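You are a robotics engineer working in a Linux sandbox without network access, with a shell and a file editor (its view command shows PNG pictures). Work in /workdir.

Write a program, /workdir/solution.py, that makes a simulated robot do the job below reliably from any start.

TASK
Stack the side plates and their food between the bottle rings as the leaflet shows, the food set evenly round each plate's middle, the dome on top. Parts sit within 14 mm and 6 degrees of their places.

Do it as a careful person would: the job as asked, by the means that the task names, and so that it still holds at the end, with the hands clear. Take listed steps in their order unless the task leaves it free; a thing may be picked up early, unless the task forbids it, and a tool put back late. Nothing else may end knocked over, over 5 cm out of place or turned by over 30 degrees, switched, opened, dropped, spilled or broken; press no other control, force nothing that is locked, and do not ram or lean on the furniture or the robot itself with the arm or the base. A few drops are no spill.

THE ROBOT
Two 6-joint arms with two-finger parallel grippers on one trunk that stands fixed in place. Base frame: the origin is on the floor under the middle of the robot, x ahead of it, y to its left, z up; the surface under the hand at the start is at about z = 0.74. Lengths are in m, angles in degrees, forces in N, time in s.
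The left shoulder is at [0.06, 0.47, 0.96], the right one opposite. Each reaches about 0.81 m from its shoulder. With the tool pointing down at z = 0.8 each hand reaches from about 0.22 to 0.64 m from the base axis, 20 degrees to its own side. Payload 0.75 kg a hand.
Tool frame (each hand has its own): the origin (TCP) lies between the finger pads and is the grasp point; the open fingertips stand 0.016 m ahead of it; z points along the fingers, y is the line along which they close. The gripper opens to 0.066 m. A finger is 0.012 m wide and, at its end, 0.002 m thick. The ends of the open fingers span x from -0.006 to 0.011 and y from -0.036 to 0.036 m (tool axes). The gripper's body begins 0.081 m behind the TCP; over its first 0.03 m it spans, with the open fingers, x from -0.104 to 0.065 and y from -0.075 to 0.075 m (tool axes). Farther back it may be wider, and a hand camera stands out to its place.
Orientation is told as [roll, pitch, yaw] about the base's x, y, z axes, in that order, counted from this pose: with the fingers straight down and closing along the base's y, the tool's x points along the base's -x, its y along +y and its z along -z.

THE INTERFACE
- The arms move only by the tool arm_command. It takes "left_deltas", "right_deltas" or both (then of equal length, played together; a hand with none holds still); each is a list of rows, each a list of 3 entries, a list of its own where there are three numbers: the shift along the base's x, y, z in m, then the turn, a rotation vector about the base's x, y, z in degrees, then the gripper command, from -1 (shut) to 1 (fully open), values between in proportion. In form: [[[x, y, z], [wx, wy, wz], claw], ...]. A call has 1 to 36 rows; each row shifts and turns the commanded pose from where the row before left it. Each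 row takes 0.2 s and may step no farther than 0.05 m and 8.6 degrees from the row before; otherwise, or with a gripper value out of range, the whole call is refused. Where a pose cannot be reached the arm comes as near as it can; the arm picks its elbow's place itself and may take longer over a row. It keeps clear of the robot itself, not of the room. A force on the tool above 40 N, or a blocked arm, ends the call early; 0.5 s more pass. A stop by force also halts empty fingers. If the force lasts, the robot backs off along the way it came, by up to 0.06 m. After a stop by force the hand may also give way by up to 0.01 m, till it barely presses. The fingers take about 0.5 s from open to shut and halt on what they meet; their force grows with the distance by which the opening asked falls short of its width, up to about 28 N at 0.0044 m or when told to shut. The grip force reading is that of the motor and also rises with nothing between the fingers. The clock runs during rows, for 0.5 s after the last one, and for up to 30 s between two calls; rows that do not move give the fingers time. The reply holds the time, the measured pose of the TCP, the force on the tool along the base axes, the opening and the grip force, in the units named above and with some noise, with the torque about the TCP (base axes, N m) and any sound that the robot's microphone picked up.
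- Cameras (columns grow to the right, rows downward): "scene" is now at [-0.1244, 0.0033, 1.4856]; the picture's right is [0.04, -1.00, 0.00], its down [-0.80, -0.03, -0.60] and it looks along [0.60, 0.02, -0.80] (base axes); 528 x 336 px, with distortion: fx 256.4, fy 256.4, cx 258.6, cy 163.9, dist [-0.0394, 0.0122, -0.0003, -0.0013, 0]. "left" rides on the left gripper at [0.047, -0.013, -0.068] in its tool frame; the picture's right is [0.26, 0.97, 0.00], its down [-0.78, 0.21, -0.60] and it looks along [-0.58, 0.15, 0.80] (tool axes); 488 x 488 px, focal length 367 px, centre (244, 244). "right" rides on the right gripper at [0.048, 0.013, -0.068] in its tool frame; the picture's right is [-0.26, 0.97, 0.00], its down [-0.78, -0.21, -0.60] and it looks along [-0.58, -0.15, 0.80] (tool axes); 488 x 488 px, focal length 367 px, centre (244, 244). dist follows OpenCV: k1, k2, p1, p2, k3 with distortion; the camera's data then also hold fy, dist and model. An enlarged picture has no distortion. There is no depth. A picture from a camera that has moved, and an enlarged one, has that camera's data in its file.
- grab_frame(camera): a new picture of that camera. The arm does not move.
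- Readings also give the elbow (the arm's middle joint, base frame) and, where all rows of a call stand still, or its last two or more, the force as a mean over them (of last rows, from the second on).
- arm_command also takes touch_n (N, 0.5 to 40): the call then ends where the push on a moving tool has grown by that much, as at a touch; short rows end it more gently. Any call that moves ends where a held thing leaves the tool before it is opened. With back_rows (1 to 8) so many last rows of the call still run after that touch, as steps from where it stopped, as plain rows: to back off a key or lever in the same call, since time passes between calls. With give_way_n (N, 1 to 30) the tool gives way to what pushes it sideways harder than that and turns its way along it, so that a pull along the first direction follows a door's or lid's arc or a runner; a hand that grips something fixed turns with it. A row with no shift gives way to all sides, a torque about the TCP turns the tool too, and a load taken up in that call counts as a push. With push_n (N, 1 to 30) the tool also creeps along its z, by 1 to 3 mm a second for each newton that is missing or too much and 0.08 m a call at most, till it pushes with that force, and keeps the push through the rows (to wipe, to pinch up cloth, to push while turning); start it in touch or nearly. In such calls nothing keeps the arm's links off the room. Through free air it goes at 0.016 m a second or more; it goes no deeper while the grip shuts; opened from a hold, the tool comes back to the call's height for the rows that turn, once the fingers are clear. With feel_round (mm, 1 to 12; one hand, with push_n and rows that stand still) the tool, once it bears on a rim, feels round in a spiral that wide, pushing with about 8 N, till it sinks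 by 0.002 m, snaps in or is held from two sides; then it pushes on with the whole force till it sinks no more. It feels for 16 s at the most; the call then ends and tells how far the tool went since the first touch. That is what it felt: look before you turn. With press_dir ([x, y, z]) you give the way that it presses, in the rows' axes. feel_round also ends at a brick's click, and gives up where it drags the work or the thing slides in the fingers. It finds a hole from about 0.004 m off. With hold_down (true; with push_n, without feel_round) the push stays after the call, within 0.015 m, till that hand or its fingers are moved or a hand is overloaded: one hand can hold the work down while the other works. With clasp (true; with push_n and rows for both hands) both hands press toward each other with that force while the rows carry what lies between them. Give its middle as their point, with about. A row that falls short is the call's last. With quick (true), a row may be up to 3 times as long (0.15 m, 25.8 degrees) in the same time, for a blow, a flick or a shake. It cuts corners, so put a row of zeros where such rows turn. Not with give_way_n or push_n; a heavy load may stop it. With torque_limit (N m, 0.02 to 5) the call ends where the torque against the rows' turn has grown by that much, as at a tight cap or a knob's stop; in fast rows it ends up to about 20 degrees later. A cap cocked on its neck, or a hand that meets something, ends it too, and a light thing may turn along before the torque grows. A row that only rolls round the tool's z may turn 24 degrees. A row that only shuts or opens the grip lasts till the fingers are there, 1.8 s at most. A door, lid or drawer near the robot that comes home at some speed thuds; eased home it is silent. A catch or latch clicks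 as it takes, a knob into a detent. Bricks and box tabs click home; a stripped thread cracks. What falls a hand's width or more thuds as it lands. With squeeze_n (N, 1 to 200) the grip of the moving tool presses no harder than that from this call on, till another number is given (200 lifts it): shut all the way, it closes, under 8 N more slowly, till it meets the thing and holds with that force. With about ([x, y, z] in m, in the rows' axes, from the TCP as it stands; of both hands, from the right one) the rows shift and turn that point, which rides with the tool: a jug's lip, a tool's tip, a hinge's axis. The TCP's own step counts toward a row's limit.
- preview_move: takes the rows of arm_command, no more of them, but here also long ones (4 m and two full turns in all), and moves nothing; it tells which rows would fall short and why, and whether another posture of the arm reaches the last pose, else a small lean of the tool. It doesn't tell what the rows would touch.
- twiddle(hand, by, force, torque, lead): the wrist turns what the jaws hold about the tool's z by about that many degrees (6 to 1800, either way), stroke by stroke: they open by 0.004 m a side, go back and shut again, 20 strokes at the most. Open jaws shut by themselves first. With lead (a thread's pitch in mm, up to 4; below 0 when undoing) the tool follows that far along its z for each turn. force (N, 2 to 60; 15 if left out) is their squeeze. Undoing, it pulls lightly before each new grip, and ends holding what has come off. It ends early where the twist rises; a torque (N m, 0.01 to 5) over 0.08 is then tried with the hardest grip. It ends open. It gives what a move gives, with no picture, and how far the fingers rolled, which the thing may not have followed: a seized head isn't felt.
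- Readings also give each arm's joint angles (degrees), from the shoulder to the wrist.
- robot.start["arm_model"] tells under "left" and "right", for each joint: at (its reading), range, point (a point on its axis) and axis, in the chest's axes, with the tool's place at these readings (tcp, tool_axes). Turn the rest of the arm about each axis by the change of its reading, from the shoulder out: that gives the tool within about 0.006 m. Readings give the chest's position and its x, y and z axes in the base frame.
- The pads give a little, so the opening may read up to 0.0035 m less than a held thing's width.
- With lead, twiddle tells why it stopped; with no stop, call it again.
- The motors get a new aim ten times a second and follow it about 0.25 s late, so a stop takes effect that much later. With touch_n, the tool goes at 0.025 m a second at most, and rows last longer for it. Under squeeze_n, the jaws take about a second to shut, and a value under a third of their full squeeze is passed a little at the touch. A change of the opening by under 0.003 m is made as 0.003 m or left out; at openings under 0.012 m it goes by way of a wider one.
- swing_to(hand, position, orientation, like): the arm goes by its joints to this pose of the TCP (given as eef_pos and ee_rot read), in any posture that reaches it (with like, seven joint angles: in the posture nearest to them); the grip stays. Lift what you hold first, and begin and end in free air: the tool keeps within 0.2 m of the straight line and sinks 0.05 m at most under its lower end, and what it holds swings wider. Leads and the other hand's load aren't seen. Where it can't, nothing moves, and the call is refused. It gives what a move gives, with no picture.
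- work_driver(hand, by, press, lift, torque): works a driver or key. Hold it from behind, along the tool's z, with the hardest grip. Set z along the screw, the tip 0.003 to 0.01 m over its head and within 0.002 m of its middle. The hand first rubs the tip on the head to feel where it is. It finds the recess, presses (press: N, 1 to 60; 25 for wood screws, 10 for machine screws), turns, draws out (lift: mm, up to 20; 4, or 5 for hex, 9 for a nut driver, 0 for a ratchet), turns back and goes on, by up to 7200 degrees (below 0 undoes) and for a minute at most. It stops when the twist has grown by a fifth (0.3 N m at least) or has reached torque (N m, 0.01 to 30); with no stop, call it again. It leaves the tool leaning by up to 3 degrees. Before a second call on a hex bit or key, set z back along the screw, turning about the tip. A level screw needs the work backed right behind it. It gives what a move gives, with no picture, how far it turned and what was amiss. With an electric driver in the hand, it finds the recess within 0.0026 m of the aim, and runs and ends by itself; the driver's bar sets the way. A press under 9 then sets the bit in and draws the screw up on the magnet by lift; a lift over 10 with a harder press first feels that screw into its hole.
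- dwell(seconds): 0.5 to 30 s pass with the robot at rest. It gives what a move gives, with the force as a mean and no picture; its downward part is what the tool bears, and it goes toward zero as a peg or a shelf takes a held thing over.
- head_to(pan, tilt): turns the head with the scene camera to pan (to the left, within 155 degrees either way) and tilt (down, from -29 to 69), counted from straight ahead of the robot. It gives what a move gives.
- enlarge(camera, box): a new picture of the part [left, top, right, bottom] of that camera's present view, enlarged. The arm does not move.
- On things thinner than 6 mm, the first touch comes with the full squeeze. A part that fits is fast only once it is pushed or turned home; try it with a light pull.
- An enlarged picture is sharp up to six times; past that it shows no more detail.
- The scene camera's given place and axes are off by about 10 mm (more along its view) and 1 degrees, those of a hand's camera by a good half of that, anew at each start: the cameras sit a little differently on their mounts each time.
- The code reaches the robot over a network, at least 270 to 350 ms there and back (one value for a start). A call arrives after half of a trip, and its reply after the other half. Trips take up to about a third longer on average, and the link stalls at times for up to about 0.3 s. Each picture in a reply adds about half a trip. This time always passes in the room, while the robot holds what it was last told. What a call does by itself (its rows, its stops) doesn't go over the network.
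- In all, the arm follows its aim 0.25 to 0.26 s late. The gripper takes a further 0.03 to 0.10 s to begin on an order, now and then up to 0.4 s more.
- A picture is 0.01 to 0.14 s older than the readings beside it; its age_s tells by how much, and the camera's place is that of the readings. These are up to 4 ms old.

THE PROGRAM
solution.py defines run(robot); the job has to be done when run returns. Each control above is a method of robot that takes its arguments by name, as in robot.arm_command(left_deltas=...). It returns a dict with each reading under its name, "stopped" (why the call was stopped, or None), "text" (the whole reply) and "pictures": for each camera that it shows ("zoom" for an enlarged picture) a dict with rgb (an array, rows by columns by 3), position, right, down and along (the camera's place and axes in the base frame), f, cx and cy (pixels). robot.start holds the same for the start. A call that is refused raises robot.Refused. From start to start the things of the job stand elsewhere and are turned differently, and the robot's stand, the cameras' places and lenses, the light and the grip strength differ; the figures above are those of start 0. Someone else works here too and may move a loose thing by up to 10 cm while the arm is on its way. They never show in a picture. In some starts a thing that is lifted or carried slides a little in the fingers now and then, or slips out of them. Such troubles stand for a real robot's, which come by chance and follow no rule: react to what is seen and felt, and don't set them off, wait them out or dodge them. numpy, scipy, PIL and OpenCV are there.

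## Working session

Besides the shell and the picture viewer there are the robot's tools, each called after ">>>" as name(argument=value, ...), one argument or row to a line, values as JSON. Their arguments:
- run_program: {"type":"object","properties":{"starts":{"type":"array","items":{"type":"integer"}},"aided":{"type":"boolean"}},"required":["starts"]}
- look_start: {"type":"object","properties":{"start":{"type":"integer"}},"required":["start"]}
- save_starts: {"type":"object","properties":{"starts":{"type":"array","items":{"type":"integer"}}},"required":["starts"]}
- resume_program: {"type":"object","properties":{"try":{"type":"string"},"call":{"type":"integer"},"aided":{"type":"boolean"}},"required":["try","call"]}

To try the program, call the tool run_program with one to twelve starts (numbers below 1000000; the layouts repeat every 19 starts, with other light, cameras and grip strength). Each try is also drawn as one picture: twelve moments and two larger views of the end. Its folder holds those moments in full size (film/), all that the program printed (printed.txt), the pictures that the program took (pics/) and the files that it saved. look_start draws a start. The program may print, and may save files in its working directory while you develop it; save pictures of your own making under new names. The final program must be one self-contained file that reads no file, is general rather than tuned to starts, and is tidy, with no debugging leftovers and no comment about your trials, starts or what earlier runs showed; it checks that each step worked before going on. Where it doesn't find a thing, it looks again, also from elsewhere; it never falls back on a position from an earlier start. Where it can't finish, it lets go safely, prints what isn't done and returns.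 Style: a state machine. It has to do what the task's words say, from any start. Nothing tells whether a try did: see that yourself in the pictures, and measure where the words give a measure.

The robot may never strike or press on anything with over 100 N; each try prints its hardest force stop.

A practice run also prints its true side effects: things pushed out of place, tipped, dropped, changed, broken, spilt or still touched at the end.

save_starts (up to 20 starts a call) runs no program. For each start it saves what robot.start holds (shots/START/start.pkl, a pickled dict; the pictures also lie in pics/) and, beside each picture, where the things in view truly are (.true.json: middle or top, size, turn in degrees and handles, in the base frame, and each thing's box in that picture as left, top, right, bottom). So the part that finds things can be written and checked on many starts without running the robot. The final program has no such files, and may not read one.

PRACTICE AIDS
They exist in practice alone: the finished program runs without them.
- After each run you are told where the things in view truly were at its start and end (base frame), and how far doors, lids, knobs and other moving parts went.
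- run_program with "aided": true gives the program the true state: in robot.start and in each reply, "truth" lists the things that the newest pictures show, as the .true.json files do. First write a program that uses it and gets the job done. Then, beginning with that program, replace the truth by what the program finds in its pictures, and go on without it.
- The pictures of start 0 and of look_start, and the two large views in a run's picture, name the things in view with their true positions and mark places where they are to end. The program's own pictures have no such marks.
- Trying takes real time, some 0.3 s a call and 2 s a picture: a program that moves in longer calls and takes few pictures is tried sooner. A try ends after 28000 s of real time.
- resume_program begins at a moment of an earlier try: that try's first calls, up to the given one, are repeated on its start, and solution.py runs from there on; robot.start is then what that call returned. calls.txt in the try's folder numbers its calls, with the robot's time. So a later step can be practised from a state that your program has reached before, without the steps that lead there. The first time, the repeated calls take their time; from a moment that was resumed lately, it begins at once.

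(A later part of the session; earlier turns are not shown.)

View /workdir/v/o.png

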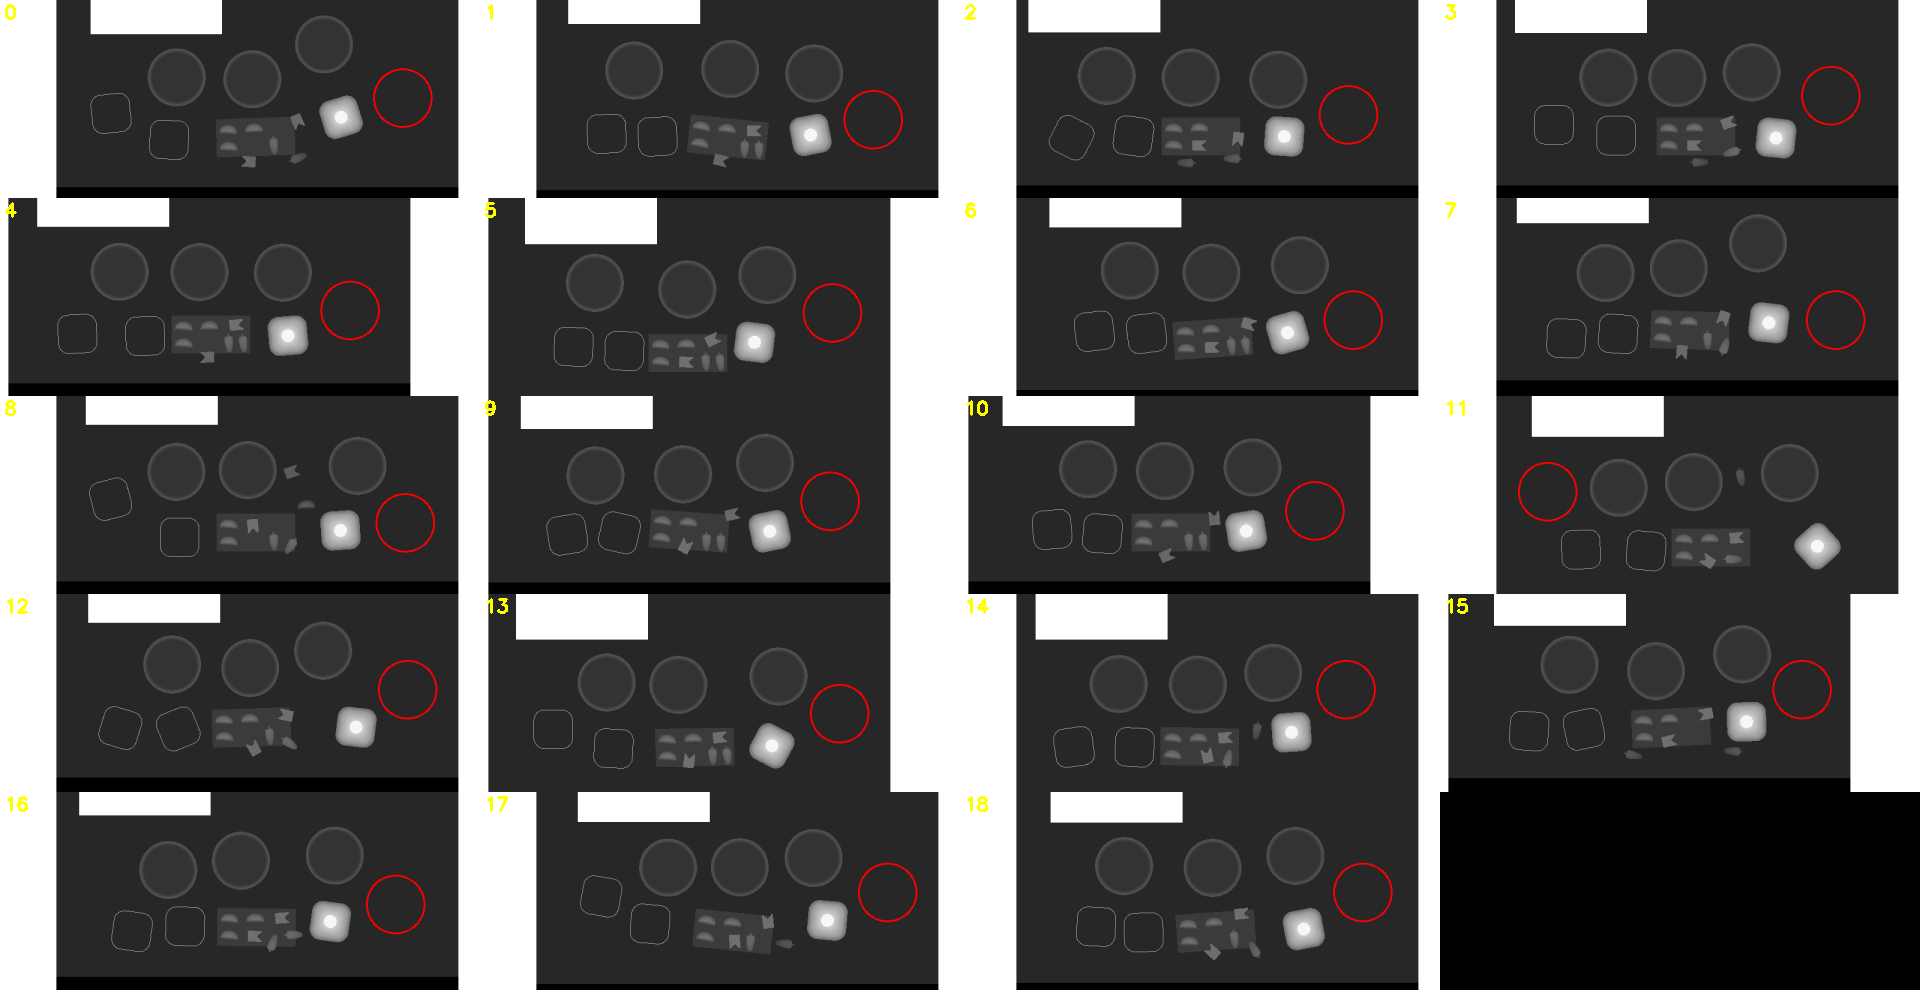

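```bash
cd /workdir && ls && wc -l src/*.py && cat src/p1_geometry.py src/p2_robot.py src/p3_shapes.py
```

```text
calfit.py
calreg.py
e1.py
e2.py
e3.py
e4.py
e5.py
e6.py
explib.py
fing.py
grip.py
kin0.py
leaf.py
lib.py
mk.sh
mont.py
montage.py
ov.py
pics
runs
servo.py
shots
solution.py
src
start0
t_ap.py
t_b.py
t_cal4.py
t_col.py
t_plan.py
t_s2.py
t_shape0.py
t_shape1.py
t_shape2.py
t_shape3.py
t_surv.py
t_sv.py
t_x.py
trk.py
v
  126 src/p1_geometry.py
  147 src/p2_robot.py
  136 src/p3_shapes.py
  264 src/p4_vision.py
  238 src/p5_survey.py
  201 src/p6_body.py
  104 src/p7_calibration.py
  175 src/p8_planner.py
 1391 total
"""Builds the leaflet's plate stack: plates, food, bottle rings and the dome.

Things are found by fitting their outlines to the pictures. The same fit calibrates the
cameras and the soft arms. A state machine then moves one part at a time, looking before
each grasp and each release, and checking afterwards where the part has come to rest.
Lengths are in metres, angles in radians, and a pose is a 4 x 4 matrix in the base frame.
"""
import copy
import enum
import itertools
from dataclasses import dataclass, field

import cv2
import numpy as np
from scipy.spatial.transform import Rotation

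MM = 1e-3
DEG = np.pi / 180
TABLE_Z = 0.74
X, Y, Z = np.eye(3)
DOWN = np.diag([-1.0, 1.0, -1.0])


# ---------------------------------------------------------------- geometry

def rotation(vector):
    return cv2.Rodrigues(np.asarray(vector, float))[0]


def pose(position=(0, 0, 0), axes=np.eye(3)):
    matrix = np.eye(4)
    matrix[:3, :3] = axes
    matrix[:3, 3] = position
    return matrix


def turn(vector):
    return pose(axes=rotation(vector))


def inverse(frame):
    return np.linalg.inv(frame)


def apply(frame, points):
    """The points as placed by one frame, or by each of an array of frames."""
    return points @ np.swapaxes(frame[..., :3, :3], -1, -2) + frame[..., None, :3, 3]


def nudged(frame, twist):
    """The frame shifted by twist[:3] and turned about its own origin by twist[3:]."""
    return pose(frame[:3, 3] + twist[:3], rotation(twist[3:]) @ frame[:3, :3])


def shifted(frame, shift):
    return pose(shift) @ frame


def twist_between(start, end):
    spin = Rotation.from_matrix(end[:3, :3] @ start[:3, :3].T).as_rotvec()
    return np.r_[end[:3, 3] - start[:3, 3], spin]


def twist_about(point, axes=np.eye(3)):
    """Maps a twist about a point, in the given axes, to one about the base frame's origin."""
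    matrix = np.kron(np.eye(2), axes)
    matrix[:3, 3:] = np.cross(point, axes.T).T
    return matrix


def heading(frame):
    return np.arctan2(frame[1, 0], frame[0, 0])


def tilt(frame):
    return np.arccos(np.clip(frame[2, 2], -1, 1))


def wrapped(angle, period=2 * np.pi):
    return (angle + period / 2) % period - period / 2


def unit(vectors):
    return vectors / (np.linalg.norm(vectors, axis=-1, keepdims=True) + 1e-12)


def span(limit, step):
    count = int(limit / step + 1e-6)
    return np.arange(-count, count + 1) * step


def square_grid(limit, step, first=X, second=Y):
    a, b = np.meshgrid(span(limit, step), span(limit, step))
    return np.outer(a, first) + np.outer(b, second)


def spaced(path, step):
    """Evenly spaced points on a polyline, and the index of the segment that each lies on."""
    run = np.r_[0, np.cumsum(np.linalg.norm(np.diff(path, axis=0), axis=1))]
    at = np.arange(step / 2, run[-1], step)
    points = np.column_stack([np.interp(at, run, axis) for axis in path.T])
    return points, np.searchsorted(run, at) - 1


def rounded_box(half_x, half_y, corner, z):
    """A closed level outline, anticlockwise from above; a circle if all three sizes agree."""
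    quarters = []
    for index, (sx, sy) in enumerate([(1, 1), (-1, 1), (-1, -1), (1, -1)]):
        angle = (index + np.linspace(0, 1, 46)) * np.pi / 2
        quarters.append(np.c_[sx * (half_x - corner) + corner * np.cos(angle),
                              sy * (half_y - corner) + corner * np.sin(angle), np.full(46, z)])
    return np.vstack(quarters + [quarters[0][:1]])


def circle(radius, z):
    return rounded_box(radius, radius, radius, z)


def loft(outlines, step):
    """Points on the skin that joins successive outlines with equally many corners."""
    points = []
    for lower, upper in zip(outlines[:-1], outlines[1:]):
        count = int(np.linalg.norm(upper - lower, axis=1).max() / step) + 2
        points += [spaced(lower + share * (upper - lower), step)[0]
                   for share in np.linspace(0, 1, count)]
    return np.vstack(points)


# ---------------------------------------------------------------- the robot's model

UPPER_ARM = np.array([0.0596, 0.0, 0.3])
FOREARM = 0.3
WRIST_TO_TCP = 0.1997
FULL_OPENING = 0.066
JOINT_LOW = np.array([-170, -100, 20, -170, 8, -172]) * DEG
JOINT_HIGH = np.array([170, 67, 165, 170, 122, 172]) * DEG
JOINT_PLAY = np.array([0.25, 0.65, 0.25, 0.05, 0.05, 0.25]) * DEG


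def slab(z, x_from, x_to, y_from, y_to):
    corners = [(x_from, y_from), (x_to, y_from), (x_to, y_to), (x_from, y_to), (x_from, y_from)]
    return np.array([(x, y, z) for x, y in corners]) * MM


FINGERTIP = [slab(16, -4, 9, 0, 2.5), slab(0, -9, 12.5, 0, 8), slab(-20, -15, 17, 0, 17)]
FINGER_ROOT = [FINGERTIP[-1], slab(-52, -27, 32, 0, 29), slab(-75, -27, 32, 0, 29)]
GRIPPER_BODY = [[slab(-75, -24, 32, -75, 75), slab(-105, -24, 32, -75, 75)],
                [slab(-68, 44, 66, -28, 28), slab(-100, 30, 66, -28, 28)],
                [slab(-95, -104, -20, -28, 28), slab(-148, -104, -20, -28, 28)],
                [slab(-105, -40, 40, -45, 45), slab(-235, -40, 40, -45, 45)]]


def both_fingers(points, opening):
    outward = points + Y * opening / 2
    return [outward, outward * [1, -1, 1]]


class Head:
    """The scene camera, with the error of the pose that it reports."""

    SPREAD = np.r_[[8 * MM] * 3, [0.8 * DEG] * 3]

    def __init__(self):
        self.offset = np.zeros(6)

    def camera(self, view):
        return nudged(view.told, self.offset)

    def jacobian(self, view):
        return twist_about(view.told[:3, 3])


class Arm:
    """One arm: its kinematics, and the errors between its readings and where it truly is."""

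    JOINTS, BASE, MOUNT = slice(0, 6), slice(6, 12), slice(12, 18)
    SPREAD = np.r_[[1.5 * DEG] * 6, [4 * MM] * 3, [0.5 * DEG] * 3,
                   5 * MM, 4 * MM, 7 * MM, [0.6 * DEG] * 3]

    def __init__(self, name, side):
        self.name = name
        self.side = side
        self.shoulder = np.array([0.06, 0.47 * side, 0.96])
        self.offset = np.zeros(18)
        self.joints = None
        self.opening = FULL_OPENING
        self.mount = None
        self.claw = 1.0
        self.aim = None
        self.sag = np.zeros(6)
        self.play = np.zeros(6)

    def chain(self, joints):
        """Points on the joints' axes, those axes, and the tool's pose, as the robot reckons."""
        frame, points, axes = pose(self.shoulder), [], []
        links = [0 * Z, UPPER_ARM, FOREARM * Z, 0 * Z, 0 * Z, WRIST_TO_TCP * Z]
        for angle, axis, link in zip(joints, [Z, Y, Y, Z, Y, Z], links):
            points.append(frame[:3, 3])
            axes.append(frame[:3, :3] @ axis)
            frame = frame @ turn(angle * axis) @ pose(link)
        return np.array(points), np.array(axes), frame

    def reading(self, joints):
        return self.chain(joints)[2]

    def solve(self, tools):
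        """Joint angles for one or many tool poses as the robot reckons; NaN out of reach."""
        wrist = tools[..., :3, 3] - WRIST_TO_TCP * tools[..., :3, 2] - self.shoulder
        pan = np.arctan2(wrist[..., 1], wrist[..., 0])
        upper, crook = np.linalg.norm(UPPER_ARM), np.arctan2(UPPER_ARM[0], UPPER_ARM[2])
        cosine = ((wrist ** 2).sum(-1) - upper ** 2 - FOREARM ** 2) / (2 * upper * FOREARM)
        bend = np.arccos(np.where(np.abs(cosine) < 1, cosine, np.nan))
        lift = (np.arctan2(np.hypot(wrist[..., 0], wrist[..., 1]), wrist[..., 2])
                - np.arctan2(FOREARM * np.sin(bend), upper + FOREARM * np.cos(bend)))
        slope = lift + bend
        ahead = np.stack([np.sin(slope) * np.cos(pan), np.sin(slope) * np.sin(pan),
                          np.cos(slope)], -1)
        aside = np.stack([-np.sin(pan), np.cos(pan), 0 * pan], -1)
        hand = np.stack([np.cross(aside, ahead), aside, ahead], -2) @ tools[..., :3, :3]
        return np.stack([pan, lift - crook, bend + crook,
                         np.arctan2(hand[..., 1, 2], hand[..., 0, 2]),
                         np.arccos(np.clip(hand[..., 2, 2], -1, 1)),
                         np.arctan2(hand[..., 2, 1], -hand[..., 2, 0])], -1)

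    def refine(self, reading):
        """Makes the joint readings finer by the tool's pose as the robot reckons it."""
        joints = self.solve(reading)
        if np.abs(joints - self.joints).max() < 2 * DEG:
            self.joints = joints

    def base_error(self):
        return nudged(pose(self.shoulder), self.offset[self.BASE]) @ pose(-self.shoulder)

    def tool_at(self, joints):
        """Where the tool truly is at these joint readings."""
        return self.base_error() @ self.reading(joints + self.offset[self.JOINTS])

    @property
    def tool(self):
        return self.tool_at(self.joints)

    def joints_for(self, tools):
        """The joint readings at which the tool truly has these poses."""
        return self.solve(inverse(self.base_error()) @ tools) - self.offset[self.JOINTS]

    def camera(self, view):
        """The hand camera's true pose; in the tool's frame for a view without joint angles."""
        mounted = nudged(view.told, self.offset[self.MOUNT])
        return mounted if view.joints is None else self.tool_at(view.joints) @ mounted

    def slope(self, joints, mount):
        """How the hand's camera moves with each of the offsets."""
        columns, tool = np.zeros((6, 18)), np.eye(4)
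        if joints is not None:
            points, axes, tool = self.chain(joints + self.offset[self.JOINTS])
            columns[:, self.JOINTS] = np.c_[np.cross(points, axes), axes].T
            columns[:, self.BASE] = twist_about(self.shoulder)
        columns[:, self.MOUNT] = twist_about((tool @ mount)[:3, 3], tool[:3, :3])
        return columns

    def jacobian(self, view):
        return self.slope(view.joints, view.told)

    def blocks(self):
        """Convex sets of points that together enclose the arm as it stands."""
        parts = [np.vstack(part) for part in GRIPPER_BODY]
        parts += both_fingers(np.vstack(FINGERTIP + FINGER_ROOT[:2]), self.opening)
        parts += both_fingers(np.vstack(FINGER_ROOT[1:]), self.opening)
        tool = self.tool
        shoulder, elbow, wrist = self.chain(self.joints)[0][1:4]
        cube = np.array(list(itertools.product([-0.04, 0.04], repeat=3)))
        links = [np.vstack([a + cube, b + cube]) for a, b in [(shoulder, elbow), (elbow, wrist)]]
        return [apply(tool, part) for part in parts] + links


# ---------------------------------------------------------------- the things' shapes

@dataclass
class Rim:
    """A curve that shows as an edge; `facing` hides the points whose side is turned away."""
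    cue: str
    points: np.ndarray
    tangents: np.ndarray
    facing: np.ndarray = None


def rim(cue, path, step=6 * MM, inside=None):
    points, segments = spaced(path, step)
    facing = None if inside is None else unit(points - inside)
    return Rim(cue, points, unit(np.diff(path, axis=0))[segments], facing)


@dataclass(eq=False)
class Shape:
    """What is known of a kind of thing, in a frame at its middle with z up when it rests."""
    name: str
    skin: np.ndarray
    symmetry: int
    rims: list = field(default_factory=list)
    body_cue: str = None
    body: np.ndarray = None

    def __post_init__(self):
        self.rest = -self.skin[:, 2].min()
        self.radius = np.hypot(self.skin[:, 0], self.skin[:, 1]).max()


PLATE_FLOOR = 0.006
BOARD_HEIGHT = 0.010


def bottle_outline(z, scale=1.0):
    return rounded_box(0.0643 * scale, 0.0643 * scale, 0.035 * scale, z)


def plate_shape(name):
    floor = PLATE_FLOOR - 0.010
    profile = [(0.001, floor), (0.082, floor), (0.092, 0.010), (0.0955, 0.010), (0.084, -0.010),
               (0.05, -0.010)]
    skin = loft([circle(r, z) for r, z in profile], 2 * MM)
    return Shape(name, skin, 0, [rim('cool', circle(0.0955, 0.0095))])


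def ring_shape():
    skin = loft([bottle_outline(-0.03), bottle_outline(0.03)], 2 * MM)
    return Shape('bottle ring', skin, 4, [rim('line', bottle_outline(z)) for z in (-0.029, 0.029)])


def dome_shape():
    outlines = [bottle_outline(-0.052), bottle_outline(-0.018), bottle_outline(0.006, 0.8),
                circle(0.0205, 0.032), circle(0.0205, 0.052), circle(0.001, 0.052)]
    rims = [rim('line', bottle_outline(-0.051)), rim('cool', circle(0.0205, 0.0515), 4 * MM)]
    return Shape('dome', loft(outlines, 2 * MM), 4, rims)


def board_shape():
    outlines = [rounded_box(0.13, 0.0625, 0.002, z) for z in (-0.005, 0.005)]
    skin = loft(outlines + [rounded_box(0.069, 0.0015, 0.001, 0.005)], 2 * MM)
    return Shape('board', skin, 2, [rim('light', outlines[1], 8 * MM)])


def apple_shape():
    """A wedge that lies on one cut face, with its skin toward +y."""
    core = np.array([0, -15.2, -13.5]) * MM
    angle = np.linspace(0, np.pi, 21)
    along, out = np.r_[25, 28.2 * np.cos(angle), -25], np.r_[2, 9 + 20 * np.sin(angle), 2]
    arcs = [core + np.c_[along, out * np.cos(a), out * np.sin(a)] * MM
            for a in np.linspace(0, 69 * DEG, 9)]
    skin = loft(arcs + [arcs[-1] * X + core], 1.5 * MM)
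    crease = rim('yellow', arcs[-1][-2:0:-1], 3 * MM, inside=core)
    return Shape('apple piece', skin, 1, [crease], 'yellow', np.vstack(arcs))


def brownie_shape():
    outlines = [rounded_box(0.0225 - inset, 0.017 - inset, 0.002, z)[::9]
                for inset, z in [(0.001, -0.013), (0, -0.0115), (0, 0.0115), (0.001, 0.013)]]
    lid = outlines[-1] * [0.3, 0.02, 1]
    return Shape('brownie', loft(outlines + [lid], 1.5 * MM), 2, [], 'brown', np.vstack(outlines))


def pepper_shape():
    """A flattened cone with its stalk toward +x."""
    angle = np.linspace(0, 2 * np.pi, 25)
    profile = [(-30, 2.6), (-27, 6.4), (-14, 10.5), (0, 13), (13.4, 13.6), (18.6, 12), (21.8, 8),
               (22, 2.5), (30, 2)]
    hoops = [np.c_[np.full(25, x), wide * np.cos(angle),
                   0.08 * x + 0.83 * wide * np.sin(angle)] * MM for x, wide in profile]
    return Shape('pepper', loft(hoops, 1.5 * MM), 1, [], 'red', np.vstack(hoops[:-2]))


def finger_shape():
    edge = np.array([[17.1, 56.3, -30], [8.7, 33.2, 15.7], [-3.5, 33.2, 15.7], [-3.5, 34.2, 15.7],
                     [-14.1, 36.4, -20]]) * MM
    paths = [edge, edge[::-1] * [1, -1, 1]]
    return Shape('open fingers', edge, 1, [rim('dark', path, 3 * MM) for path in paths])


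NAVY, BLUE, PATTERNED = PLATES = [plate_shape(colour + ' plate')
                                  for colour in ('navy', 'pale blue', 'patterned')]
APPLE, BROWNIE, PEPPER = FOOD = [apple_shape(), brownie_shape(), pepper_shape()]
RING, DOME, BOARD, FINGERS = ring_shape(), dome_shape(), board_shape(), finger_shape()


class Thing:
    """A thing and its believed pose: a first guess, and a fitted offset in the pivot's frame."""

    def __init__(self, shape, frame, pivot=None):
        self.shape = shape
        self.place(frame, pivot)
        self.score = self.visible = 0.0

    def place(self, frame, pivot=None):
        self.pivot = pose(frame[:3, 3]) if pivot is None else pivot
        self.guess = inverse(self.pivot) @ frame
        self.offset = np.zeros(6)

    @property
    def pose(self):
        return self.pivot @ nudged(np.eye(4), self.offset) @ self.guess

    @property
    def centre(self):
        return self.pose[:3, 3]

    def skin(self):
        return apply(self.pose, self.shape.skin)

    def jacobian(self, view):
        return twist_about((self.pivot @ pose(self.offset[:3]))[:3, 3], self.pivot[:3, :3])
```

```bash
cd /workdir && cat src/p4_vision.py src/p5_survey.py
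```

```text
# ---------------------------------------------------------------- fitting outlines to pictures

# Each cue turns colour into a value that is high on the thing, with the least edge that counts.
CUES = {
    'cool': (lambda r, g, b: b - r, 3.5),
    'line': (lambda r, g, b: np.minimum(np.minimum(r, g), b), 3.0),
    'yellow': (lambda r, g, b: 100 * (g - b) / (g + b + 20), 2.5),
    'dark': (lambda r, g, b: -60 * np.log(g + 10), 3.5),
    'red': (lambda r, g, b: 100 * (r - g) / (r + g + 20), 3.0),
    'brown': (lambda r, g, b: 200 * (r - g) / (r + g + 20) - 100 * (g - b) / (g + b + 20)
              - 30 * np.log(g + 10), 4.0),
    'light': (lambda r, g, b: 60 * np.log(g + 10), 1.5),
    'warm': (lambda r, g, b: 100 * (r - b) / (r + b + 20), 3.0),
}
RIM_WIDTH = 0.9 * MM
WAYS = 16


def camera_pose(picture):
    axes = np.column_stack([picture['right'], picture['down'], picture['along']])
    return pose(picture['position'], Rotation.from_matrix(axes).as_matrix())


class View:
    """A picture with the camera that took it. `offset` is this picture's own small error."""

    def __init__(self, picture, rig, joints=None):
        self.rgb = np.ascontiguousarray(picture['rgb'], np.float32)
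        self.focal = picture['f']
        self.middle = np.array([picture['cx'], picture['cy']]) - 0.5
        self.told = camera_pose(picture)
        self.rig = rig
        self.joints = joints
        if joints is not None:
            self.told = inverse(rig.reading(joints)) @ self.told
        self.offset = np.zeros(6)
        self.clear = np.ones(self.rgb.shape[:2], np.uint8)
        self.cache = {}
        self.refresh()

    def refresh(self):
        self.camera = nudged(self.rig.camera(self), self.offset)

    def jacobian(self, view):
        return twist_about(self.camera[:3, 3])

    def depth(self, points):
        return (points - self.camera[:3, 3]) @ self.camera[:3, 2]

    def project(self, points):
        local = (points - self.camera[:3, 3]) @ self.camera[:3, :3]
        return self.middle + self.focal * local[..., :2] / np.maximum(local[..., 2:], 0.01)

    def on_level(self, pixels, z):
        """Where the rays through these pixels meet the level plane at height z."""
        rays = np.c_[(pixels - self.middle) / self.focal, np.ones(len(pixels))]
        rays = rays @ self.camera[:3, :3].T
        return self.camera[:3, 3] + rays * (z - self.camera[2, 3]) / rays[:, 2:]

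    def sees(self, points):
        column, row = np.rint(self.project(points)).astype(int).T
        rows, columns = self.clear.shape
        inside = (row >= 0) & (row < rows) & (column >= 0) & (column < columns)
        return inside & (self.clear[row % rows, column % columns] > 0) & (self.depth(points) > 0.02)

    def cover(self, mask, points, value, margin):
        """Paints the outline of a convex set of points, grown by `margin` pixels."""
        points = points[self.depth(points) > 0.008]
        if len(points) > 2:
            hull = cv2.convexHull(np.clip(self.project(points), -9e3, 9e3).astype(np.int32))
            cv2.fillConvexPoly(mask, hull, value)
            cv2.polylines(mask, [hull], True, value, 2 * margin + 1)

    def cue(self, name):
        return CUES[name][0](*np.moveaxis(self.rgb, 2, 0))

    def features(self, name, zoom):
        """Slopes of a cue, or curvatures for thin lines, in units of its least edge."""
        blur = max(1.0, round(2 * zoom * (RIM_WIDTH if name == 'line' else 0.3 * MM)) / 2)
        if (name, blur) not in self.cache:
            image = cv2.GaussianBlur(self.cue(name), (0, 0), blur) / CUES[name][1]
            if name == 'line':
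                orders, gain = [(2, 0), (1, 1), (0, 2)], -blur ** 2 / 4
            else:
                orders, gain = [(1, 0), (0, 1)], np.sqrt(blur) / 8
            self.cache[name, blur] = gain * np.dstack(
                [cv2.Sobel(image, cv2.CV_32F, *order) for order in orders])
        return self.cache[name, blur]

    def thick_edges(self, name, zoom, step):
        """For each way that an edge may face, how well one shows within half a step, in %."""
        radius = max(1, round(0.5 * step * zoom))
        if (name, radius, 'thick') not in self.cache:
            features = self.features(name, zoom)
            scale = 100 * self.clear / np.hypot(np.linalg.norm(features, axis=2), 1.5)
            layers = []
            for angle in np.arange(WAYS) * 2 * np.pi / WAYS:
                weights = weights_across(features, np.array([[np.cos(angle), np.sin(angle)]]))
                layer = cv2.dilate((features @ weights[0] * scale).astype(np.float32),
                                   np.ones((2 * radius + 1,) * 2, np.uint8))
                layer -= cv2.blur(layer, (10 * radius + 1,) * 2)
                layers.append(np.pad(layer[1:-1, 1:-1], 1).clip(-100, 100).astype(np.int8))
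            self.cache[name, radius, 'thick'] = layers
        return self.cache[name, radius, 'thick']


def sample(image, pixels, border=None):
    """The image's values at an array of pixels; `border` is the value outside it."""
    grid = pixels.astype(np.float32).reshape(len(pixels), -1, 2)
    mode = cv2.BORDER_REPLICATE if border is None else cv2.BORDER_CONSTANT
    values = cv2.remap(image, grid, None, cv2.INTER_LINEAR, None, mode, border or 0)
    return values.reshape(pixels.shape[:-1] + image.shape[2:])


def outline(view, shape, frame):
    """The outline in parts: cue, points, and their normals in the picture, toward the thing."""
    parts = []
    for curve in shape.rims:
        points, tangents = apply(frame, curve.points), curve.tangents @ frame[:3, :3].T
        if curve.facing is not None:
            sight = unit(view.camera[:3, 3] - points)
            shown = (sight * (curve.facing @ frame[:3, :3].T)).sum(1) > 0.15
            points, tangents = points[shown], tangents[shown]
        parts.append((curve.cue, points, tangents))
    if shape.body is not None:
        corners = apply(frame, shape.body)
        order = cv2.convexHull(view.project(corners).astype(np.float32), clockwise=True,
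                               returnPoints=False).ravel()
        path = corners[np.r_[order, order[0]]]
        points, segments = spaced(path, 3 * MM)
        parts.append((shape.body_cue, points, unit(np.diff(path, axis=0))[segments]))
    result = []
    for cue, points, tangents in parts:
        if len(points):
            along = unit(view.project(points + tangents * 1e-4) - view.project(points))
            result.append((cue, points, along[:, ::-1] * [1, -1]))
    return result


def weights_across(features, normals):
    """The weights that give the features' response along each of these normals."""
    nx, ny = normals.T
    weights = normals if features.shape[-1] == 2 else np.c_[nx * nx, 2 * nx * ny, ny * ny]
    return weights.astype(np.float32)


class Edges:
    """The picture's edge strength along the normals of a thing's outline in one view."""

    def __init__(self, view, thing, blur):
        self.total = self.count = 0
        strengths, slopes, widths = [], [], []
        zoom = view.focal / max(view.depth(thing.centre), 0.06)
        self.width = max(1.5, blur * zoom)
        self.steps = span(2.5 * self.width + 2, 0.7).astype(np.float32)
        for cue, points, normals in outline(view, thing.shape, thing.pose):
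            self.total += len(points)
            seen = view.sees(points)
            if not seen.any():
                continue
            points, normals = points[seen], normals[seen]
            pixels = view.project(points)
            track = pixels[:, None] + self.steps[:, None] * normals[:, None]
            features = sample(view.features(cue, zoom), track)
            strength = np.einsum('psk,pk->ps', features, weights_across(features, normals))
            strengths.append(np.clip(strength, 0, 7) * sample(view.clear, track, 0))
            local = np.c_[normals * view.focal, -((pixels - view.middle) * normals).sum(1)]
            push = local @ view.camera[:3, :3].T / view.depth(points)[:, None]
            slopes.append(np.c_[push, np.cross(points, push)])
        if strengths:
            self.strength, self.slope = np.vstack(strengths), np.vstack(slopes)
            self.count = len(self.slope)

    def match(self, twist):
        """For each point, how surely an edge lies near it after this twist, and where."""
        gap = (self.steps - (self.slope @ twist)[:, None]) / self.width
        weight = self.strength ** 2 * np.exp(-0.5 * gap ** 2)
        peak = weight.max(1)
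        trust = peak / (peak + 1) * np.exp(-0.25 * gap[np.arange(self.count), weight.argmax(1)] ** 2)
        return trust, weight @ self.steps / (weight.sum(1) + 1e-9)

    def normal_equations(self, twist):
        trust, shift = self.match(twist)
        weighted = self.slope.T * trust / self.width ** 2
        return weighted @ self.slope, weighted @ shift


def blurs(widest):
    """The shrinking search widths of a fit that starts about this far off."""
    return list(np.geomspace(widest, 0.8 * MM, 2 + int(2 * np.log2(widest / MM)))) + [0.8 * MM]


def adjust(pairs, spreads, widest):
    """Moves things and cameras till the outlines lie on the edges in each (view, thing) pair.

    `spreads` maps whatever may move to how far its offset is expected to stray from zero.
    """
    ends = np.cumsum([len(spread) for spread in spreads.values()])
    slots = {owner: slice(end - len(spreads[owner]), end) for owner, end in zip(spreads, ends)}
    prior = np.concatenate(list(spreads.values())) ** -2.0
    views = list(dict.fromkeys(view for view, _ in pairs))
    for blur in blurs(widest):
        rigs = {view: view.rig.jacobian(view) for view in views if view.rig in slots}
        terms = []
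        for view, thing in pairs:
            edges = Edges(view, thing, blur)
            if edges.count:
                chain = np.zeros((6, len(prior)))
                if thing in slots:
                    chain[:, slots[thing]] = thing.jacobian(view)
                if view in slots:
                    chain[:, slots[view]] = -view.jacobian(view)
                if view in rigs:
                    chain[:, slots[view.rig]] = -rigs[view]
                terms.append((edges, chain))
        pull = -prior * np.concatenate([owner.offset for owner in slots])
        step = np.zeros(len(prior))
        for _ in range(3):
            matrix, vector = np.diag(prior), pull.copy()
            for edges, chain in terms:
                a, b = edges.normal_equations(chain @ step)
                matrix += chain.T @ a @ chain
                vector += chain.T @ b
            step = np.linalg.solve(matrix, vector)
        for owner, slot in slots.items():
            owner.offset = owner.offset + step[slot]
        for view in views:
            if view in slots or view in rigs:
                view.refresh()


def agreement(views, thing):
    """The share of the visible outline that lies on edges, and the share that is visible."""
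    found = count = 0.0
    visible = 0.0
    for view in views:
        edges = Edges(view, thing, 1.0 * MM)
        if edges.count:
            found += edges.match(np.zeros(6))[0].sum()
            count += edges.count
            visible = max(visible, edges.count / edges.total)
    return found / (count + 2), visible


def sweep(view, placed, shifts, step):
    """How well the outlines of these (shape, pose) pairs lie on edges after each shift."""
    score, count = np.zeros(len(shifts), np.float32), 1
    rows, columns = view.clear.shape
    shifts = shifts.astype(np.float32) @ view.camera[:3, :3].astype(np.float32)
    for shape, frame in placed:
        zoom = view.focal / max(view.depth(frame[:3, 3]), 0.06)
        for cue, points, normals in outline(view, shape, frame):
            count += len(points)
            edges = view.thick_edges(cue, zoom, step)
            ways = np.rint(np.arctan2(normals[:, 1], normals[:, 0]) * WAYS / (2 * np.pi)) % WAYS
            for point, way in zip(apply(inverse(view.camera), points).astype(np.float32), ways):
                x, y, z = (point + shifts).T
                scale = view.focal / np.maximum(z, 0.01)
                column = (x * scale + view.middle[0] + 0.5).clip(0, columns - 1).astype(int)
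                row = (y * scale + view.middle[1] + 0.5).clip(0, rows - 1).astype(int)
                score += edges[int(way)][row, column]
    return score / (100 * count)


# ---------------------------------------------------------------- finding things

CELL = 2 * MM
MAP_CORNER = np.array([0.0, -1.1])
MAP_SHAPE = (560, 1100)
FLOOR, WALL = 0.0, 2.0
SURE = {APPLE: 0.42, BROWNIE: 0.6, PEPPER: 0.6, BOARD: 0.45}
LEVEL = np.r_[0.03, 0.03, 0.3 * MM, 0.1 * DEG, 0.1 * DEG, 20 * DEG]
LOOSE = np.r_[0.03, 0.03, 4 * MM, 15 * DEG, 15 * DEG, 20 * DEG]


def cell_centres():
    return (np.dstack(np.indices(MAP_SHAPE)) + 0.5) * CELL + MAP_CORNER


class Ground:
    """A map of how high the table and whatever stands on it reach."""

    def __init__(self, heights):
        self.grown = {0: heights}

    @staticmethod
    def cells(points):
        index = ((points[..., :2] - MAP_CORNER) / CELL).astype(int)
        return index[..., 0].clip(0, MAP_SHAPE[0] - 1), index[..., 1].clip(0, MAP_SHAPE[1] - 1)

    def bearing(self, things):
        heights = self.grown[0].copy()
        for thing in things:
            skin = thing.skin()
            np.maximum.at(heights, self.cells(skin), skin[:, 2])
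        return Ground(cv2.morphologyEx(heights, cv2.MORPH_CLOSE, np.ones((2, 2), np.uint8)))

    def height(self, points, margin=0):
        """The greatest height within `margin` of each point."""
        cells = round(margin / CELL)
        if cells not in self.grown:
            disc = cv2.getStructuringElement(cv2.MORPH_ELLIPSE, (2 * cells + 1,) * 2)
            self.grown[cells] = cv2.dilate(self.grown[0], disc)
        return self.grown[cells][self.cells(points)]

    def gap(self, points, margin):
        return (points[..., 2] - self.height(points, margin)).min(-1, initial=np.inf)

    def supports(self, shape, frame):
        """The heights on which a level thing might lie here, the likeliest first."""
        under = self.height(apply(frame, shape.skin[::7]))
        heights = []
        shares = [50, 20, 80] if shape in FOOD else [99, 50]
        for z in np.percentile(under, shares, method='nearest'):
            if FLOOR < z < WALL and all(abs(z - other) > 3 * MM for other in heights):
                heights.append(z)
        return heights or [TABLE_Z]


def top_view(pictures, head, cell=1.25 * MM):
    """Joins pictures of the scene camera into one that looks straight down from its place."""
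    position = np.asarray(pictures[0]['position'])
    near, far, side = 0.14, 1.1, 1.05
    size = round((far - near) / cell), round(2 * side / cell)
    view = View({'rgb': np.zeros(size + (3,)), 'f': (position[2] - TABLE_Z) / cell,
                 'cx': (side - position[1]) / cell, 'cy': (far - position[0]) / cell,
                 'position': position, 'right': -Y, 'down': -X, 'along': -Z}, head)
    pixels = np.indices(size)[::-1].reshape(2, -1).T
    table = view.on_level(pixels, TABLE_Z).reshape(size + (3,))
    view.clear[:] = 0
    for picture in pictures:
        part = View(picture, head)
        pixels = part.project(table)
        seen = ((pixels > 1) & (pixels < np.array(part.clear.shape[::-1]) - 2)).all(-1)
        view.rgb[seen] = sample(part.rgb, pixels)[seen]
        view.clear[seen] = 1
    view.rgb[view.clear == 0] = np.median(view.rgb[view.clear > 0], axis=0)
    return view


def table_colour(view, cue):
    """The value of a cue on the bare table, taken from the region in front of the robot."""
    pixels = view.project(square_grid(0.2, 0.01, X, 2 * Y) + [0.52, 0, TABLE_Z])
    return np.median(sample(view.cue(cue), pixels))


def map_table(view, things=None):
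    """The fixed ground: the table's top, with whatever lies round it counted as a wall.

    Given the things that are known, any other large one on the table is a wall too.
    """
    warmth = cv2.GaussianBlur(view.cue('warm'), (0, 0), 2)
    wood, grey = table_colour(view, 'warm'), np.percentile(warmth[view.clear > 0], 15)
    bare = ((warmth > grey + 0.4 * (wood - grey)) & (view.clear > 0)).astype(np.uint8)
    for thing in things or []:
        view.cover(bare, thing.skin()[::5], 1, 10)
    places = np.dstack([cell_centres(), np.full(MAP_SHAPE, TABLE_Z)])
    bare = cv2.morphologyEx(sample(bare, view.project(places), 0), cv2.MORPH_OPEN, np.ones((9, 9)))
    _, labels, stats, _ = cv2.connectedComponentsWithStats(bare)
    bare = (labels == 1 + stats[1:, cv2.CC_STAT_AREA].argmax()).astype(np.uint8)
    top = cv2.fillConvexPoly(np.zeros_like(bare), cv2.convexHull(cv2.findNonZero(bare)), 1)
    front = np.flatnonzero(top.mean(1) > 0.5 * top.mean(1).max())[0] + 25
    heights = np.where(top, TABLE_Z, WALL).astype(np.float32)
    heights[:front][(top[:front] == 0) & (top[front:front + 100].max(0) > 0)] = FLOOR
    if things:
        heights[cv2.morphologyEx(top & ~bare, cv2.MORPH_OPEN, np.ones((35, 35))) > 0] = WALL
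    return Ground(heights)


def turns_of(shape, step):
    if not shape.symmetry:
        return [0.0]
    period = 2 * np.pi / shape.symmetry
    return np.linspace(0, period, round(period / step), endpoint=False)


def fitted(shape, frame, views, spread, widest=5 * MM, pivot=None):
    thing = Thing(shape, frame, pivot)
    adjust([(view, thing) for view in views], {thing: spread}, widest)
    thing.place(thing.pose)
    thing.score, thing.visible = agreement(views, thing)
    return thing


def is_sure(thing):
    return thing.score > SURE.get(thing.shape, 0.55) and thing.visible > 0.2


def distance(thing, other):
    return np.linalg.norm(thing.centre - other.centre)


def level_pose(shape, place, yaw, support):
    return pose([place[0], place[1], support + shape.rest], rotation(yaw * Z))


def best_rest(shape, frame, views, ground):
    """The best fit near this pose that rests on the ground: level, unless plainly askew."""
    def merit(thing):
        gap = ground.gap(apply(thing.pose, shape.skin[::3] * [0.88, 0.88, 1]), 0)
        merit = thing.score - 0.03 * np.clip(abs(gap) / MM - 2.5, 0, 10)
        askew = tilt(thing.pose) > 1 * DEG
        overhang = thing.centre[2] - shape.rest - ground.height(thing.centre, 2 * MM) > 4 * MM
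        return merit - (0.07 if askew else 0.15 * (overhang and shape in FOOD))

    fits = [fitted(shape, level_pose(shape, frame[:3, 3], heading(frame), z), views, LEVEL)
            for z in ground.supports(shape, frame)]
    starts = [max(fits, key=merit).pose, frame]
    for axis in (X, -X, Y, -Y) * (shape in FOOD):
        start = starts[0] @ turn(20 * DEG * axis)
        gap = ground.gap(apply(start, shape.skin[::3]), 0)
        starts.append(shifted(start, -Z * np.clip(gap, -0.015, 0.015)))
    return max(fits + [fitted(shape, start, views, LOOSE) for start in starts], key=merit)


def locate(shape, frame, views, ground, reach):
    """Searches within `reach` of a pose and at every turn, first in views[0], then in all."""
    step = 2.5 * MM if shape in FOOD else 4 * MM
    shifts = square_grid(reach, step)
    support = ground.supports(shape, frame)[0]
    guesses = []
    for yaw in turns_of(shape, 12 * DEG if shape in FOOD else 6 * DEG):
        start = level_pose(shape, frame[:3, 3], heading(frame) + yaw, support)
        scores = sweep(views[0], [(shape, start)], shifts, 1.3 * step)
        guesses.append((scores.max(), shifted(start, shifts[scores.argmax()])))
    guesses.sort(key=lambda guess: -guess[0])
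    fits = [fitted(shape, start, views[:1], LEVEL) for _, start in guesses[:6]]
    return best_rest(shape, max(fits, key=lambda thing: thing.score).pose, views, ground)


def plate_kind(view, frame):
    """Tells the plates apart by the colour of the outer part of their floor."""
    floor = np.vstack([circle(radius, -0.004) for radius in (0.066, 0.072, 0.078)])
    floor = apply(frame, floor)
    red, green, blue = sample(view.rgb, view.project(floor[view.sees(floor)])).T
    dim, middle, bright = np.percentile(green, [15, 50, 85])
    if np.median((blue - red) / (blue + red)) > 0.17 and middle > 75:
        return BLUE
    return PATTERNED if bright > 1.8 * dim + 10 else NAVY


def find_outlines(view, shape, ground, known, count):
    """Up to `count` plates, rings, domes or boards on the table, other than the known ones."""
    places = square_grid(0.9, 6 * MM) + 0.5 * X
    under = ground.height(places)
    places = places[(FLOOR < under) & (under < WALL) & view.sees(places + TABLE_Z * Z)]
    for thing in known:
        places = places[np.linalg.norm(places[:, :2] - thing.centre[:2], axis=1) > 0.05]
    if not len(places):
        return []
    yaws = turns_of(shape, 0.6 * DEG / shape.radius)
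    scores = np.array([sweep(view, [(shape, level_pose(shape, 0 * X, yaw, TABLE_Z))], places, 7 * MM)
                       for yaw in yaws])
    found = []
    for _ in range(count + 3):
        which, where = np.unravel_index(scores.argmax(), scores.shape)
        start = level_pose(shape, places[where], yaws[which], TABLE_Z)
        found.append(best_rest(shape, start, [view], ground))
        scores[:, np.linalg.norm(places - places[where], axis=1) < 0.06] = -1
    found = sorted(filter(is_sure, found), key=lambda thing: -thing.score)[:count]
    for thing in found:
        if shape in PLATES:
            thing.shape = plate_kind(view, thing.pose)
    return found


def food_likeness(view, shape):
    """A map of how much the colours about each pixel look like this food."""
    yellow, red, brown = (cv2.GaussianBlur(view.cue(cue), (0, 0), 1) - table_colour(view, cue)
                          for cue in ('yellow', 'red', 'brown'))
    likeness = {APPLE: 2 * yellow * (red < 12), PEPPER: red - 15,
                BROWNIE: np.minimum(brown, 40) * (red > -5) * (red < 18)}[shape]
    return (np.maximum(likeness, 0) * view.clear).astype(np.float32)


def find_food(view, shape, ground, known, count):
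    """Up to `count` pieces of a food on the table or the stack, other than the known ones."""
    likeness, found = food_likeness(view, shape), []
    for thing in known:
        view.cover(likeness, thing.skin()[::5], 0, 3)
    zoom = view.focal / (view.camera[2, 3] - TABLE_Z)
    for _ in range(count + 12):
        _, peak, _, pixel = cv2.minMaxLoc(cv2.GaussianBlur(likeness, (0, 0), 7 * MM * zoom))
        if peak < 7 or sum(thing.score > SURE[shape] + 0.1 for thing in found) == count:
            break
        cv2.circle(likeness, pixel, int(0.022 * zoom), 0, -1)
        ray = np.vstack([view.on_level(np.array([pixel]), z)
                         for z in TABLE_Z + np.arange(0.2, 0.013, -2 * MM)])
        under = ground.height(ray)
        place = ray[np.argmax(np.r_[((ray[:, 2] < under + 0.016) & (under < WALL))[:-1], True])]
        if FLOOR < ground.height(place) < WALL:
            thing = locate(shape, pose(place), [view], ground, 0.025)
            if is_sure(thing) and all(distance(thing, other) > 0.018 for other in known + found):
                view.cover(likeness, thing.skin()[::5], 0, 3)
                found.append(thing)
    return sorted(found, key=lambda thing: -thing.score)[:count]


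def find(view, shape, ground, known, count):
    return (find_food if shape in FOOD else find_outlines)(view, shape, ground, known, count)
```

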